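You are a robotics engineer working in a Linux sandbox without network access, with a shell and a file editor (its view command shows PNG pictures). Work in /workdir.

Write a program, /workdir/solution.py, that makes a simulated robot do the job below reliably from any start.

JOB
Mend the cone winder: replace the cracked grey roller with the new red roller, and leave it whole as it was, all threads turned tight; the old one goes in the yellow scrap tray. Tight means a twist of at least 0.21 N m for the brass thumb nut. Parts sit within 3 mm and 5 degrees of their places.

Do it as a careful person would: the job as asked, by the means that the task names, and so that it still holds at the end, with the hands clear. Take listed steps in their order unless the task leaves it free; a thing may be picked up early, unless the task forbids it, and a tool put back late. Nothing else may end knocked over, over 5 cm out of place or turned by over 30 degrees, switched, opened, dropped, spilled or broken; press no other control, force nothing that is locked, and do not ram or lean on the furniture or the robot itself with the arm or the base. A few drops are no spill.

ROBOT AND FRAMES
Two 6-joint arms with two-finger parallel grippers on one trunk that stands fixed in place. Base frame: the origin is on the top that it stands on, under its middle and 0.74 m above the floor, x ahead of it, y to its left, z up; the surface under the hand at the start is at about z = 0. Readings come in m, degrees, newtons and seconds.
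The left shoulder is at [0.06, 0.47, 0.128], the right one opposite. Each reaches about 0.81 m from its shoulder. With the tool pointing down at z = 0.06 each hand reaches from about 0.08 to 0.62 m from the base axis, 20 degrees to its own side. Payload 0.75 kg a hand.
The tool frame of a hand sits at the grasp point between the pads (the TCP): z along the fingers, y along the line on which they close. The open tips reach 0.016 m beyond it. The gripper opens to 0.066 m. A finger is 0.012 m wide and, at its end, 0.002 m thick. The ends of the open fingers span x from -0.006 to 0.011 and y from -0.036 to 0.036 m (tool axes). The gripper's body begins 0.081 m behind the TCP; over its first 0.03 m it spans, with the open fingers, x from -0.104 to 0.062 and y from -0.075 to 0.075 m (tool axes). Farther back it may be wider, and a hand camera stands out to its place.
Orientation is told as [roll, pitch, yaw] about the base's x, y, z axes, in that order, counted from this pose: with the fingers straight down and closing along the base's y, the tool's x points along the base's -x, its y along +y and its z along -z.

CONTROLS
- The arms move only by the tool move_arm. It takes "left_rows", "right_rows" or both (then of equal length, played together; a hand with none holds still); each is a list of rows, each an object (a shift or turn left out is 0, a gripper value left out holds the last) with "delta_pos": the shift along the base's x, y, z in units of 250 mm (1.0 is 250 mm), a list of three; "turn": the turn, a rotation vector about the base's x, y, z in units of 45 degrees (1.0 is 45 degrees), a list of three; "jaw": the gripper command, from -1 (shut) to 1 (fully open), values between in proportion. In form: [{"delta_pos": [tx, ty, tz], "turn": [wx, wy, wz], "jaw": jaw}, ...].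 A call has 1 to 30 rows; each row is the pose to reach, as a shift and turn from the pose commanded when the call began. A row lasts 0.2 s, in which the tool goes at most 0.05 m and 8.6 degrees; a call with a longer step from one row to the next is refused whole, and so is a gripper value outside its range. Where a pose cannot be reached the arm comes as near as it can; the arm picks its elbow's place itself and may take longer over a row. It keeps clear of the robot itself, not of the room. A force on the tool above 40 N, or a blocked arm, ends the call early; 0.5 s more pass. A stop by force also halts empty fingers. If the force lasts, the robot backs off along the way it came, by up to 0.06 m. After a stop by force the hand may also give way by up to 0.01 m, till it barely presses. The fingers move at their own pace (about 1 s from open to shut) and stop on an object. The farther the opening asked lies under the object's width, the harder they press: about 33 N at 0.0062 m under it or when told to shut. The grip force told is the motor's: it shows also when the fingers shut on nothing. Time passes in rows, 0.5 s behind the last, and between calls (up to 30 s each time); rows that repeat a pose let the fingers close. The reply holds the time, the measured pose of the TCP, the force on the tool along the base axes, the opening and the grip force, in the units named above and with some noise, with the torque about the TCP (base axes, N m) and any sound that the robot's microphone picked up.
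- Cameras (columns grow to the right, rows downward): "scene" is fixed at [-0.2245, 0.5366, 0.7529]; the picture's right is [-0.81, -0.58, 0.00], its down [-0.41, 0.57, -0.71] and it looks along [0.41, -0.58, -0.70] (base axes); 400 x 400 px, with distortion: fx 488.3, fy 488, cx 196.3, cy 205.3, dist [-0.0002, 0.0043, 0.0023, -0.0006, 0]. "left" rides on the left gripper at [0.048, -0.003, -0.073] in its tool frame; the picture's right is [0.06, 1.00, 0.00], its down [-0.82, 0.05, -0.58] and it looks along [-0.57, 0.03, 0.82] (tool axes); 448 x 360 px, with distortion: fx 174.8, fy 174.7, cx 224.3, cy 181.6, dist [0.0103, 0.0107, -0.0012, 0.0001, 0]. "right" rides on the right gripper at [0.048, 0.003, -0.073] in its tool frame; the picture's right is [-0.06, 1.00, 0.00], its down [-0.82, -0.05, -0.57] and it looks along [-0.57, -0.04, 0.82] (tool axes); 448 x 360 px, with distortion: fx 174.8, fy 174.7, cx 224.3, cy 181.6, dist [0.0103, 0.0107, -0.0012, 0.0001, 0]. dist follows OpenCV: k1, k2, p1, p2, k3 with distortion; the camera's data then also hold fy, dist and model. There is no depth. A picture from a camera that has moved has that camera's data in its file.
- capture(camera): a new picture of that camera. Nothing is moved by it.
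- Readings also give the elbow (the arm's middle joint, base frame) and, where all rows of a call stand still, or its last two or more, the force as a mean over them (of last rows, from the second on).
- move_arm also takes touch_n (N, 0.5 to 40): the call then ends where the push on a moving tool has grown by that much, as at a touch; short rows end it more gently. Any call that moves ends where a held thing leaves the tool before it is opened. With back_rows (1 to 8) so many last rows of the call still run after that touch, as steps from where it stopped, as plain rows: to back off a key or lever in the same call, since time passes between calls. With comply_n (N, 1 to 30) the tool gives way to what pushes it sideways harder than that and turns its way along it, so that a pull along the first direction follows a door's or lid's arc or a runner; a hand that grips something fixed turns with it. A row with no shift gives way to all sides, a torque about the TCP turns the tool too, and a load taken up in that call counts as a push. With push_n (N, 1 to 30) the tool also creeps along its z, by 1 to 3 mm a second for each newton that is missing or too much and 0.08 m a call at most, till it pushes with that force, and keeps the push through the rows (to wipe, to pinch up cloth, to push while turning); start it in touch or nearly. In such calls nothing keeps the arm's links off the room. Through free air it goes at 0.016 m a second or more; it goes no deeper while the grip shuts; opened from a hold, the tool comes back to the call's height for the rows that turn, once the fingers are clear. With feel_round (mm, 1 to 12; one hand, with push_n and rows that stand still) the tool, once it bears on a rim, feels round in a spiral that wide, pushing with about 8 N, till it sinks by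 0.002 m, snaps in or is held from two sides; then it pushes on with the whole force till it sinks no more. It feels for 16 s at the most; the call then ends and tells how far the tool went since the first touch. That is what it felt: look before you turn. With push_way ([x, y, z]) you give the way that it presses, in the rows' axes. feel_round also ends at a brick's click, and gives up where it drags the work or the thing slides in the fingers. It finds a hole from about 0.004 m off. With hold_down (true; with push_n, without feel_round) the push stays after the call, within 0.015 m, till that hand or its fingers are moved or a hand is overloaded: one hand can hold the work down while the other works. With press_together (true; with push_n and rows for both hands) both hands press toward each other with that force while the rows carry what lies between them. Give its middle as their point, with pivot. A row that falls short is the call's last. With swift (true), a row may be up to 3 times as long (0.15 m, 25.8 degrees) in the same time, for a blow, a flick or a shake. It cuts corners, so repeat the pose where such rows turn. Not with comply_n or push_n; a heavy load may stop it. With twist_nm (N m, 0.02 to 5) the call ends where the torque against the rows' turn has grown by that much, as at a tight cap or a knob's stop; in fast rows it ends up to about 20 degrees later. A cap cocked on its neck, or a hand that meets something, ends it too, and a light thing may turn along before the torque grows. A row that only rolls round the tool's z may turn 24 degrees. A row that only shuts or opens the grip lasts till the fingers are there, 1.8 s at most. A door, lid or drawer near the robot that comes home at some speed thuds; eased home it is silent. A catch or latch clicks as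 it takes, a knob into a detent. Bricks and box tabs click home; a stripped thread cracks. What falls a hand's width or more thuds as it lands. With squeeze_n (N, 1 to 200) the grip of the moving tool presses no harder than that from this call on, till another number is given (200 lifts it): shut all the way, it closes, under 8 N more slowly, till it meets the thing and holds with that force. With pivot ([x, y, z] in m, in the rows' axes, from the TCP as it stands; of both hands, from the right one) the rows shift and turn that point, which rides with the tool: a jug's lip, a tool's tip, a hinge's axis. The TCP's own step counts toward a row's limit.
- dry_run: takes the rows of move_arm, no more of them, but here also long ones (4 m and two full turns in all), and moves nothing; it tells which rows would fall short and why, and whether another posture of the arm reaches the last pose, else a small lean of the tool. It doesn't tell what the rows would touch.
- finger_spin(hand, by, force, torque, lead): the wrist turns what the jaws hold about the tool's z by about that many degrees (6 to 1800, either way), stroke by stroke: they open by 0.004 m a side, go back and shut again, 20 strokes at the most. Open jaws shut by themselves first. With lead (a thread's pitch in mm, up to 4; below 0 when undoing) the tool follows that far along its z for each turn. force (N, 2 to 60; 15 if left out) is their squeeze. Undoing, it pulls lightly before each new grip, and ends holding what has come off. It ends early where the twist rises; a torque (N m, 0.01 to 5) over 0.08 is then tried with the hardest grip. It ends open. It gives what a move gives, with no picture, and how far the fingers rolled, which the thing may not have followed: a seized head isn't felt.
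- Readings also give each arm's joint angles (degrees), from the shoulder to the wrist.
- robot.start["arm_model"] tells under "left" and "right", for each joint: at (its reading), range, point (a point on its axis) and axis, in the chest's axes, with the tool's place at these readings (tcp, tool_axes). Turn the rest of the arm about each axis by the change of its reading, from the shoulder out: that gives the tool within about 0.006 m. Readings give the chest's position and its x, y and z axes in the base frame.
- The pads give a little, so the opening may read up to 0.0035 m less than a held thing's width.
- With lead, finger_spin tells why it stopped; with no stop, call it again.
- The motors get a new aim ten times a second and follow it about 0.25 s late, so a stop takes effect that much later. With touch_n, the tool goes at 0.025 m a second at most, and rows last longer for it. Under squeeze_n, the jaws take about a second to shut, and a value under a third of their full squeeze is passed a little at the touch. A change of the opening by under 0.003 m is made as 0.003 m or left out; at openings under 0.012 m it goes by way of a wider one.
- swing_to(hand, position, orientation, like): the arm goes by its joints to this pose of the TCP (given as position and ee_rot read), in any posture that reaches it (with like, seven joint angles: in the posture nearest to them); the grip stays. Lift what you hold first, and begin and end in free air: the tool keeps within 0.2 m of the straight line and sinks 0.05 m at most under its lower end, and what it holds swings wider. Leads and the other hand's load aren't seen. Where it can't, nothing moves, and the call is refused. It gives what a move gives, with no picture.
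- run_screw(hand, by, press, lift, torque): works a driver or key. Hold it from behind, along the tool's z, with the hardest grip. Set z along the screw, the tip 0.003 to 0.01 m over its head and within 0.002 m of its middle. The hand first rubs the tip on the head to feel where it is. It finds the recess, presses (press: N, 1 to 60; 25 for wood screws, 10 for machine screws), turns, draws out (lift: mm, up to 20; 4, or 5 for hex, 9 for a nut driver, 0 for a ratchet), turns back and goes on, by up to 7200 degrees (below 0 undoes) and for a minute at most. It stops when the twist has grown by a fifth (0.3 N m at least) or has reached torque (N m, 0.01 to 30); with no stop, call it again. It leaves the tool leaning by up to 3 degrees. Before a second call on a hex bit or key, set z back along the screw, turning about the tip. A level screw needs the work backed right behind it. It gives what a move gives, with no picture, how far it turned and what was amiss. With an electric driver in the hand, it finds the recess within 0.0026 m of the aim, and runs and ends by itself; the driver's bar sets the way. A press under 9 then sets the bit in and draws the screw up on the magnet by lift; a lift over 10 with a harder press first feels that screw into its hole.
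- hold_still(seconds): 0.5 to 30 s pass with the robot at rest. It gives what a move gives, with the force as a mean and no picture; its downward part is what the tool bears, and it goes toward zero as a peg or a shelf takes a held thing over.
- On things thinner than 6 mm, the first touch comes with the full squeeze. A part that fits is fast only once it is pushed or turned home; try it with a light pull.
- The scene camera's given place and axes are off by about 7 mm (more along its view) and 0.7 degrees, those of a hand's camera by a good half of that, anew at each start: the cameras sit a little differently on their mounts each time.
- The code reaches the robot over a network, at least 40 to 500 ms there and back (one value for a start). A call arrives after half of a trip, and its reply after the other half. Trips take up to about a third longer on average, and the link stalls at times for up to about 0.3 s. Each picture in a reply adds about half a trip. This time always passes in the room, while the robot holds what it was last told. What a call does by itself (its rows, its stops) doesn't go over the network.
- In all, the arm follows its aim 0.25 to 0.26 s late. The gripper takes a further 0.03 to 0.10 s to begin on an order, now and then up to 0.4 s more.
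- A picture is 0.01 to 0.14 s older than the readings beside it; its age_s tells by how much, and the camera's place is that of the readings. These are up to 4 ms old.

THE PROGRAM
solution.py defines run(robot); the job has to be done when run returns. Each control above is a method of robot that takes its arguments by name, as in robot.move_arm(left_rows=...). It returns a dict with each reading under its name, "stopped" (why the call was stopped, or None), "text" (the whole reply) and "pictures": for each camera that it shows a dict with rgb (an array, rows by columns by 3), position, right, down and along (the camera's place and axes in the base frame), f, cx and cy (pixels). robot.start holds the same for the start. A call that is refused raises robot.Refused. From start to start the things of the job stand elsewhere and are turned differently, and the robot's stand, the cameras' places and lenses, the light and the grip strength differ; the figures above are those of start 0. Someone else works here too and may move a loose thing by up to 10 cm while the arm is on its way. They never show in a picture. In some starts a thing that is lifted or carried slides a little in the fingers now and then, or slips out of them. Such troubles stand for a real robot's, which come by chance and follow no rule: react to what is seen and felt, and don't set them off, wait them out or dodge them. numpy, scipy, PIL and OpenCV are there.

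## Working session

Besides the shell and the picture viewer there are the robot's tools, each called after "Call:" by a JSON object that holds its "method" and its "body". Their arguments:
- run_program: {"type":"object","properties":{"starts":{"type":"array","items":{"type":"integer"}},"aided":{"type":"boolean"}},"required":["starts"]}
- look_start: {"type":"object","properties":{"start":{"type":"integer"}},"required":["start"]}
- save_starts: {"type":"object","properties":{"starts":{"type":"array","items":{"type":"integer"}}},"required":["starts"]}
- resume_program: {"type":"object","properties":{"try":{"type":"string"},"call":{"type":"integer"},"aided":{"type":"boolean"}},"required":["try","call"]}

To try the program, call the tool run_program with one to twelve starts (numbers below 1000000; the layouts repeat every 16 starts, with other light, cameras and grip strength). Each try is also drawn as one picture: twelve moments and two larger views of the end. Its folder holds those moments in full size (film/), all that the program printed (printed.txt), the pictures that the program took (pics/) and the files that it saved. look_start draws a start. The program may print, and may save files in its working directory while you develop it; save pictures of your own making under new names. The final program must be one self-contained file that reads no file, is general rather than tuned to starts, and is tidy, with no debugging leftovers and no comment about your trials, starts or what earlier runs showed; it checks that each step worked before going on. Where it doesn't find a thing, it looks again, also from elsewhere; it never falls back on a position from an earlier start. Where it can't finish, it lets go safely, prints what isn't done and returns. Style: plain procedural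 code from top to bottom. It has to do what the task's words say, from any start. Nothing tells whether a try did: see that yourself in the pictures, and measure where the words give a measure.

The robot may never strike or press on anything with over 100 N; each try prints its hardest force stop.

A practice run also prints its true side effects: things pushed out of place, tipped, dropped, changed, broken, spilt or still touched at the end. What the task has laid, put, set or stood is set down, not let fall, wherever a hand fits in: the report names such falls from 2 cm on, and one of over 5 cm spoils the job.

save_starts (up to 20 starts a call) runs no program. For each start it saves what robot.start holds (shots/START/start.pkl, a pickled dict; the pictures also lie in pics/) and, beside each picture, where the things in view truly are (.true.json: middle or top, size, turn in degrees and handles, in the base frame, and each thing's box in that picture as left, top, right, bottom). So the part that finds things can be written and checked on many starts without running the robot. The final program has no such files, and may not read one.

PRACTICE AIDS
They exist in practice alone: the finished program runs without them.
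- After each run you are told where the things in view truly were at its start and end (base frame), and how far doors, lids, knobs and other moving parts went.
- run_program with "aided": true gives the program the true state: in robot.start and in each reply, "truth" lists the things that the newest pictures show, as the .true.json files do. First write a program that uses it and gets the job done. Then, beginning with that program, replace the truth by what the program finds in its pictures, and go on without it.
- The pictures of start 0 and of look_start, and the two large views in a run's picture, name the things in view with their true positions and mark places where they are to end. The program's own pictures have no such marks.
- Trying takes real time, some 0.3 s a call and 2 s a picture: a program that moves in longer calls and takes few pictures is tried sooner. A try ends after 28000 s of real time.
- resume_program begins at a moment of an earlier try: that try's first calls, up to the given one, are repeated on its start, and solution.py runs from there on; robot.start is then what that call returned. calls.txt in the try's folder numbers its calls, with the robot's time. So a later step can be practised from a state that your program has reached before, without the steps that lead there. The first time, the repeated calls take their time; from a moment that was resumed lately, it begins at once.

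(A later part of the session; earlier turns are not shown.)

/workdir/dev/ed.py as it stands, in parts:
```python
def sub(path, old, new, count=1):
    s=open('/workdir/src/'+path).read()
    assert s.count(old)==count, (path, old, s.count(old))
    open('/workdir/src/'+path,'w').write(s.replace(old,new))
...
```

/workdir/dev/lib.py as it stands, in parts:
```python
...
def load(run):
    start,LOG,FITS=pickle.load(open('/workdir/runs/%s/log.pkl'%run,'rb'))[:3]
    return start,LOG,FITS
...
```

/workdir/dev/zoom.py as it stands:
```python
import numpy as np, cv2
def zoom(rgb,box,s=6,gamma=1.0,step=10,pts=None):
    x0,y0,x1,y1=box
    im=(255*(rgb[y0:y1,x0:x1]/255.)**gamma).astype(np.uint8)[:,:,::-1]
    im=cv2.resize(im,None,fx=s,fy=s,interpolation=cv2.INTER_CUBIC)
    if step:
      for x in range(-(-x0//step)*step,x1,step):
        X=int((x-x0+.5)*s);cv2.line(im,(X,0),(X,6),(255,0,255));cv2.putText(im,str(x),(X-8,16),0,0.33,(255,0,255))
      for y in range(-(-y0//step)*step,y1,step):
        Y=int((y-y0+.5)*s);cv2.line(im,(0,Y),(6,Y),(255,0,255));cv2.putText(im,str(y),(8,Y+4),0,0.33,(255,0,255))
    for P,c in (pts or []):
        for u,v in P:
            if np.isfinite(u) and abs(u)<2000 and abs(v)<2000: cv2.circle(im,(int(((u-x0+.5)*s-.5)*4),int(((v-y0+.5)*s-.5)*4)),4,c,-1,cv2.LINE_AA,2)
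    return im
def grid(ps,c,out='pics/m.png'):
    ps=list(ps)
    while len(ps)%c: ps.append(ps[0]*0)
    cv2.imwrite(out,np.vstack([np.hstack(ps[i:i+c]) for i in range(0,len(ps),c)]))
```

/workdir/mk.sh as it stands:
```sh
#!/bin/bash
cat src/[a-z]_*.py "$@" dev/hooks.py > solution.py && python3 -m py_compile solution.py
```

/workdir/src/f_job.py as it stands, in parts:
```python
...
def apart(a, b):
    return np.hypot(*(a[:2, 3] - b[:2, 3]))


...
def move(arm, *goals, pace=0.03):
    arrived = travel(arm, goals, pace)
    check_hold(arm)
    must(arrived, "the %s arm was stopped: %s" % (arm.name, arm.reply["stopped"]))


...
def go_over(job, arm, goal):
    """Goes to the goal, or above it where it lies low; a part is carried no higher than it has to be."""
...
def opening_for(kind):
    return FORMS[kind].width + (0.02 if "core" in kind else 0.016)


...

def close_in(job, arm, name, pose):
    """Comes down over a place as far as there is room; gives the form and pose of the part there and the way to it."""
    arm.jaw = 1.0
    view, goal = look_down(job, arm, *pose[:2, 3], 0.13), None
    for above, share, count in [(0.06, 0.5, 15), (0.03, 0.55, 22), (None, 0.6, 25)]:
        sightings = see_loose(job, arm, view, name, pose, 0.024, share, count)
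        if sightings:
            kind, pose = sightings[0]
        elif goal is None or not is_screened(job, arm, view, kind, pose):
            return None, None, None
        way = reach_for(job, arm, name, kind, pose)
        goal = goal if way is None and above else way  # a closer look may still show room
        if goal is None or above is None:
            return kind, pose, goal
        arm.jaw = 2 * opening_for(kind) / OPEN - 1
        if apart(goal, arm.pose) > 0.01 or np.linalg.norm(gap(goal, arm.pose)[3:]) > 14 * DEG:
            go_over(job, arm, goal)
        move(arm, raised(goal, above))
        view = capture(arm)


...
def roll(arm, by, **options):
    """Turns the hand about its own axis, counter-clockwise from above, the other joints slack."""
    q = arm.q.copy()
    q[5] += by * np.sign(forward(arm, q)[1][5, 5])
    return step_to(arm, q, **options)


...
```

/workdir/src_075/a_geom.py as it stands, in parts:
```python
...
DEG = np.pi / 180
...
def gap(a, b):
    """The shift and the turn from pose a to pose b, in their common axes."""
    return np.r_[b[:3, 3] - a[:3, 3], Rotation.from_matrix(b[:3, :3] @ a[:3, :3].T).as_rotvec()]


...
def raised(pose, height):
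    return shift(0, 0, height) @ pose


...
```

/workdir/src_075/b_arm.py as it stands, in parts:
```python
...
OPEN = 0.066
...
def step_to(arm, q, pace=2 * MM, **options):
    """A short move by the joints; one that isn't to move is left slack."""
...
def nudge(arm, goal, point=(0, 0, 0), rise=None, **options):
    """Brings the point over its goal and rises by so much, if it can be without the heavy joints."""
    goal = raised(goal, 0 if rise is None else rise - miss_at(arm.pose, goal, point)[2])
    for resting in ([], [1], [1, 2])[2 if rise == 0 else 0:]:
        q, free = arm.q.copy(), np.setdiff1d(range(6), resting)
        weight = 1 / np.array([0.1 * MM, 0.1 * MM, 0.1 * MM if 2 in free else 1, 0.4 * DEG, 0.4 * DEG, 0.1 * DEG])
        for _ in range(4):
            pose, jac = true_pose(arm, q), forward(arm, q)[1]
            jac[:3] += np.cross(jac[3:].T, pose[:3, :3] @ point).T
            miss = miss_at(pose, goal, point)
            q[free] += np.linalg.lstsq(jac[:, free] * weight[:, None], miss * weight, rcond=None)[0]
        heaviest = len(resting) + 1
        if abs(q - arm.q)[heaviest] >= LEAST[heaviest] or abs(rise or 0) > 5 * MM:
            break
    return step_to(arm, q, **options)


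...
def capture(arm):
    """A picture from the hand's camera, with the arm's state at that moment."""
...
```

```bash
cd /workdir && cut -c1-220 runs/083_start89/trace.txt; python3 - <<'E'
exec(open('/workdir/dev/lib.py').read())
L=pickle.load(open('runs/083_start89/log.pkl','rb'));LOG=L[1]
for i in range(776,len(LOG)):
    n,k,r=LOG[i]
    rows=k.get('right_rows')
    print(i+1,n,len(rows) if rows else '', np.round(rows[0]['delta_pos']+rows[0]['turn'],2) if rows and 'turn' in rows[0] else '',np.round(rows[-1]['delta_pos']+rows[-1]['turn'],2) if rows and 'turn' in rows[0] else '', r.get('right_joint angles') if isinstance(r,dict) else r, r.get('right_position') if isinstance(r,dict) else '', (r['text'][:150] if n=='dry_run' else ''))
E
```

```text
 749 recover ['bar']
 750 park ['bar']
 750  take_from_table ['bar']
 750   locate ['bar']
 750    close_in ['bar']
 753     loose  none, best ['f1 0.26/43 [ 179 -205    2]', 'f2 0.21/33 [ 174 -190    2]']
 756    loose bar on its edge [ 172 -237    2] 109 f59 0.57/96; bar on its edge [215 -37  13] 57 f43 0.58/40 
 756    close_in ['bar']
 758     loose  none, best ['f140 0.64/106 [ 172 -235   -2]', 'f161 0.63/104 [ 179 -233    1]']
 758    close_in ['bar']
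 760     loose bar on its edge [214 -39  10] 53 f261 0.81/149; bar on its edge [214 -39  10] 53 f262 0.81/149 
 761     reach yaw 53 tilt 30
 764     loose bar on its edge [239 -17   9] 52 f366 0.81/107; bar on its edge [225 -34   4] 51 f365 0.73/101 
 765     reach yaw 52 tilt 0
 769     loose bar on its edge [226 -33   1] 51 f517 0.78/163; bar [226  -6   2] 52 f451 0.60/75 
 770     reach yaw 51 tilt 40
 771 recover ['bar']
 774  look f546 0.91/289 W [204.7 -0.7 0.3 | 0.2 0.1 -86.3]
 776  look f547 0.92/338 W [204.7 -0.8 0.0 | 0.1 0.2 -86.3]
 776  seat bar f555 0.27/42 False
 776 park ['bar']
 776  take_from_table ['bar']
 776   locate ['bar']
 776    close_in ['bar']
 778     loose bar on its edge [212 -38  10] 54 f630 0.79/155; bar on its edge [221 -25   9] 54 f631 0.79/124 
 779     reach yaw 54 tilt 30
 782     loose bar on its edge [225 -34   6] 51 f733 0.80/105; bar on its edge [218 -41   6] 51 f735 0.74/118 
 783     reach yaw 51 tilt 40
 785     loose bar on its edge [243 -16   7] 51 f837 0.78/109; bar on its edge [249  -8   8] 51 f838 0.80/95 
 786     reach yaw 51 tilt 0
777 move_arm 25 [ 0.01 -0.   -0.    0.   -0.    0.01] [ 0.09 -0.13 -0.02  0.05 -0.03  1.92] [69.5, 24.5, 0.0, 74.2, 3.0, 85.1, -19.7] [0.2124, -0.0337, 0.1317] 
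778 capture    None None 
779 dry_run 2 [-0.12 -0.16 -0.08  0.6  -0.22 -0.85] [-0.1  -0.17 -0.44  0.6  -0.24 -0.86] None None every row is in reach
780 move_arm 16 [-0.01  0.   -0.01  0.01  0.   -0.01] [-0.12 -0.16 -0.04  0.63 -0.22 -0.84] [76.9, -1.4, 0.0, 115.9, -14.0, 40.4, 34.4] [0.1838, -0.0763, 0.1274] 
781 move_arm 5 [ 0.    0.   -0.06 -0.04  0.01 -0.  ] [ 0.    0.   -0.17 -0.03  0.   -0.01] [77.1, 1.0, 0.0, 119.1, -17.2, 34.6, 38.6] [0.1845, -0.0754, 0.1006] 
782 capture    None None 
783 dry_run 2 [ 0.04  0.02  0.1   0.16 -0.14 -0.08] [ 0.06  0.02 -0.25  0.17 -0.17 -0.1 ] None None every row is in reach
784 move_arm 6 [ 0.    0.   -0.01  0.01 -0.01 -0.01] [ 0.05  0.02 -0.15  0.16 -0.16 -0.09] [79.3, 5.0, 0.0, 126.7, -53.1, 22.2, 78.2] [0.1969, -0.0713, 0.0648] 
785 capture    None None 
786 dry_run 2 [ 0.23  0.35  0.27 -0.66  0.61  0.09] [ 0.23  0.35 -0.09 -0.66  0.61  0.07] None None every row is in reach
787 move_arm 30 [ 0.03 -0.05  0.   -0.02  0.02 -0.03] [ 0.14 -0.95  0.08  0.38  0.26 -0.44] [28.2, -38.9, 0.0, 164.3, 53.0, 21.8, -35.9] [0.2328, -0.3102, 0.0813] 
788 move_arm 30 [ 0.24  0.04  0.17  0.05 -0.08 -0.2 ] [ 0.27 -0.16 -0.01 -1.44 -0.03 -0.01] ('row 1 steps farther than a row can; nothing moved',)  
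```

```bash
cd /workdir && python3 - <<'E'
exec(open('/workdir/dev/lib.py').read())
L=pickle.load(open('runs/083_start89/log.pkl','rb'));LOG=L[1]
for c in (770,771,772,773,774,787,788):
    n,k,r=LOG[c-1]
    rows=k.get('right_rows')
    print(c,n, r.get('right_joint angles') if isinstance(r,dict) else r, r.get('right_position') if isinstance(r,dict) else '', r.get('right_ee_rot') if isinstance(r,dict) else '')
    if rows and c in (771,787):
        for row in rows[::3]: print('    ',np.round(np.array(row['delta_pos'])*250),np.round(np.array(row['turn'])*45))
for s in L[5][-4:]: print(s[0],s[2]/DEG,s[3]/DEG,s[6]/DEG)
print(L[0]['arm_model']['right']['range'])
E
```

```text
770 dry_run None None None
771 move_arm ('row 1 steps farther than a row can; nothing moved',)  
     [-67.  30.  17.] [14. 16. 16.]
     [-164.  106.  176.] [79. 31. 41.]
     [-63. 118. 319.] [129. -15.  16.]
     [ 95.  61. 283.] [ 98. -68. -26.]
     [117. -14. 117.] [ 37. -61. -30.]
     [-16. -39.  -2.] [ 15. -21.  -7.]
     [-151.   -3.   18.] [36. 10. 14.]
     [-163.   41.   93.] [68.  7. 14.]
     [-91.  29. 106.] [ 73. -18.   2.]
     [-54. -36.  45.] [ 53. -29.  -4.]
772 move_arm [67.4, 35.7, 0.0, 58.7, 3.8, 86.6, 16.3] [0.2477, 0.0139, 0.1144] [3.3, 2.1, 50.8]
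773 move_arm [72.8, 27.7, 0.0, 68.3, 3.6, 84.9, 69.8] [0.1926, -0.0009, 0.1352] [0.4, 3.6, 2.6]
774 capture None None None
787 move_arm [28.2, -38.9, 0.0, 164.3, 53.0, 21.8, -35.9] [0.2328, -0.3102, 0.0813] [28.3, -35.2, 10.4]
     [  8. -13.   1.] [-1.  1. -1.]
     [ 25. -50.   4.] [-2.  4. -4.]
     [ 36. -85.   7.] [-3.  7. -7.]
     [  41. -117.    9.] [-2.  9. -9.]
     [  43. -146.   11.] [ -1.  12. -11.]
     [  42. -170.   13.] [  2.  14. -12.]
     [  40. -191.   14.] [  5.  15. -14.]
     [  37. -209.   16.] [  9.  15. -16.]
     [  36. -224.   18.] [ 13.  14. -18.]
     [  36. -239.   20.] [ 17.  12. -20.]
788 move_arm ('row 1 steps farther than a row can; nothing moved',)  
780 [ 69.44  24.55  74.14   3.    85.17 -19.65] [ 77.02  -1.62 115.7  -14.19  40.51  34.99] [ 76.88  -1.37 115.88 -13.96  40.44  34.37]
781 [ 76.88  -1.37 115.88 -13.96  40.44  34.37] [ 77.02   1.21 119.11 -16.96  34.62  38.43] [ 77.13   0.98 119.05 -17.16  34.64  38.6 ]
784 [ 77.13   0.98 119.05 -17.16  34.64  38.6 ] [ 79.12   5.1  126.7  -53.33  22.1   78.19] [ 79.28   5.03 126.76 -53.29  22.18  78.43]
787 [ 79.28   5.03 126.76 -53.29  22.18  78.43] [ 28.76 -39.33 164.39  52.69  21.67 -34.93] [ 28.26 -38.96 164.32  52.91  21.75 -35.69]
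[[-175.0, 175.0], [-104.0, 70.0], [0.0, 0.0], [2.0, 178.0], [-175.0, 175.0], [-105.0, 126.0], [-175.0, 175.0]]
```

```bash
cd /workdir && cat > dev/steps.py <<'E'
exec(open('/workdir/dev/lib.py').read())
import os
out=[];N=0
for run in sorted(os.listdir('runs')):
    if int(run[:3])<int(sys.argv[1]) or not os.path.exists('runs/%s/log.pkl'%run): continue
    L=pickle.load(open('runs/%s/log.pkl'%run,'rb'));LOG=L[1]
    for s in L[5]:
        n,k,r=LOG[s[0]-1]
        rows=k.get(s[1]+'_rows')
        if n!='move_arm' or not rows or len(rows)<3 or 'turn' not in rows[-1] or rows[-1]['turn']!=rows[-3]['turn']: continue
        N+=1;d=np.abs(s[3]-s[2])/DEG
        st=[x for x in L[3] if x[0]<s[0]]
        out.append((d[:5].max(),run,s[0],st[-1][1] if st else '',d.round(),round(250*np.linalg.norm(rows[-1]['delta_pos']))))
out.sort(key=lambda o:-o[0]);print(N)
for o in out[:25]: print(*o[1:])
E
timeout 570 python3 dev/steps.py 70
```

```text
30254
083_start89 787 close_in [ 51.  44.  38. 106.   1. 113.] 242
079_start89 768 close_in [ 4.  3. 13. 47. 24. 42.] 24
082_start89 794 close_in [ 2.  1.  6. 33.  8. 35.] 10
079_start96 716 close_in [ 7. 18. 18.  8. 28. 10.] 4
079_start95 769 close_in [21.  8.  5.  0.  3. 55.] 71
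082_start89 877 close_in [  5.   5.   6.   2.  16. 151.] 26
079_start92 527 close_in [ 5.  6. 11. 12. 16. 35.] 9
079_start95 723 push_clear [ 1.  0.  0.  9.  0. 10.] 11
070_start71 1254 pass_tip [4. 1. 1. 7. 0. 8.] 3
070_start71 1518 pass_tip [4. 0. 0. 6. 0. 7.] 7
079_start95 721 push_clear [0. 1. 1. 6. 2. 6.] 6
080_start102 986 run_down [ 4.  0.  1.  6.  0. 52.] 12
070_start71 1288 pass_tip [3. 1. 1. 6. 1. 7.] 3
070_start71 1263 pass_tip [3. 0. 0. 6. 0. 6.] 5
079_start98 78 close_in [0. 1. 1. 5. 2. 5.] 8
070_start71 1936 run_down [ 3.  1.  1.  5.  2. 39.] 12
070_start71 1540 pass_tip [3. 0. 0. 5. 0. 6.] 8
080_start103 616 pass_tip [3. 0. 1. 5. 0. 6.] 8
070_start71 1535 pass_tip [3. 1. 1. 5. 1. 6.] 2
070_start71 1730 pass_tip [3. 0. 0. 5. 1. 5.] 8
070_start71 807 pass_tip [3. 1. 0. 5. 1. 6.] 3
070_start71 1360 pass_tip [2. 1. 1. 5. 1. 5.] 4
070_start76 1255 pass_tip [1. 3. 4. 1. 5. 1.] 7
079_start95 722 push_clear [0. 1. 0. 5. 1. 5.] 6
070_start71 1530 pass_tip [3. 1. 1. 5. 2. 5.] 2
```

```bash
cd /workdir && cat > /tmp/e.py <<'E'
exec(open('dev/ed.py').read())
sub('f_job.py','''        if goal is None or above is None:
            return kind, pose, goal
        arm.jaw = 2 * opening_for(kind) / OPEN - 1
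        if apart(goal, arm.pose) > 0.01 or np.linalg.norm(gap(goal, arm.pose)[3:]) > 14 * DEG:
            go_over(job, arm, goal)
        move(arm, raised(goal, above))
        view = capture(arm)
''','''        if goal is None or above is None and is_over(arm, goal):
            break
        arm.jaw = 2 * opening_for(kind) / OPEN - 1
        if not is_over(arm, goal):
            go_over(job, arm, goal)
        move(arm, raised(goal, above or 0.03))
        view = capture(arm)
    return kind, pose, goal
''')
sub('f_job.py','''def close_in(job, arm, name, pose):''','''def is_over(arm, goal):
    return apart(goal, arm.pose) < 0.01 and np.linalg.norm(gap(goal, arm.pose)[3:]) < 14 * DEG


def close_in(job, arm, name, pose):''')
sub('b_arm.py','''            break
    return step_to(arm, q, **options)''','''            break
    return np.abs(q - arm.q)[:5].max() < 20 * DEG and step_to(arm, q, **options)''')
sub('b_arm.py','''    """Brings the point over its goal and rises by so much, if it can be without the heavy joints."""''','''    """Brings the point over a nearby goal and rises by so much, if it can be without the heavy joints."""''')
E
python3 /tmp/e.py; dev/t/res.sh 079_start89 68 park right bar
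```

```text
resume at call 749 recover
```

Call:
{"method": "resume_program", "body": {"try": "runs/079_start89", "call": 749}}

```text
start 89: the program ran to its end; ended at 1943 s after 110 calls; force stops 0; side effects: none; picture: runs/084_start89/film.png
truly, at the start (base frame, m): blue winder base middle [0.188, 0.035, 0.052], turned -85.0 degrees; crank wheel middle [0.184, 0.08, 0.043], turned -85.0 degrees; new red roller middle [0.108, -0.241, 0.03], turned -69.0 degrees; bridge bar middle [0.19, 0.008, 0.044], turned -85.0 degrees; cream winding core middle [0.19, 0.008, 0.099], turned -85.0 degrees; brass thumb nut middle [0.144, 0.004, 0.055], turned -85.0 degrees; brass thumb nut middle [0.237, 0.012, 0.055], turned -85.0 degrees; cracked grey roller middle [0.19, 0.008, 0.042], turned -85.0 degrees; cone winder leaflet middle [0.43, -0.029, 0.133], turned -104.0 degrees; yellow scrap tray middle [0.141, 0.266, 0.013], turned -65.0 degrees; spares board middle [0.108, -0.241, 0.003], turned -69.0 degrees
truly, at the end (base frame, m): blue winder base middle [0.187, 0.033, 0.052], turned -85.0 degrees; crank wheel middle [0.183, 0.077, 0.043], turned -85.0 degrees; new red roller middle [0.11, -0.24, 0.03], turned -69.0 degrees; bridge bar middle [0.299, -0.61, 0.004], turned 92.0 degrees; cream winding core middle [0.391, -0.551, 0.043], turned 98.0 degrees; brass thumb nut middle [0.349, -0.476, 0.008], turned -66.0 degrees; brass thumb nut middle [0.346, -0.638, 0.008], turned 24.0 degrees; cracked grey roller middle [0.189, 0.006, 0.042], turned -105.0 degrees; scrap top [0.141, 0.266, 0.004], turned -65.0 degrees; yellow scrap tray middle [0.141, 0.266, 0.013], turned -65.0 degrees; blue towel middle [0.29, 0.566, 0.026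], its own corners [[0.234, 0.48, 0.009], [0.267, 0.535, 0.001], [0.325, 0.65, 0.001], [0.23, 0.53, 0.014]], 16% lying open; spares board middle [0.11, -0.24, 0.003], turned -69.0 degrees; cone winder leaflet middle [0.43, -0.029, 0.133], turned -104.0 degrees
OK bar 859
cpu 21.0 calls 859 pics 18
```

```bash
cd /workdir && cp -r src src_085 && ./mk.sh dev/t/faults2.py
```

```text
(no output)
```

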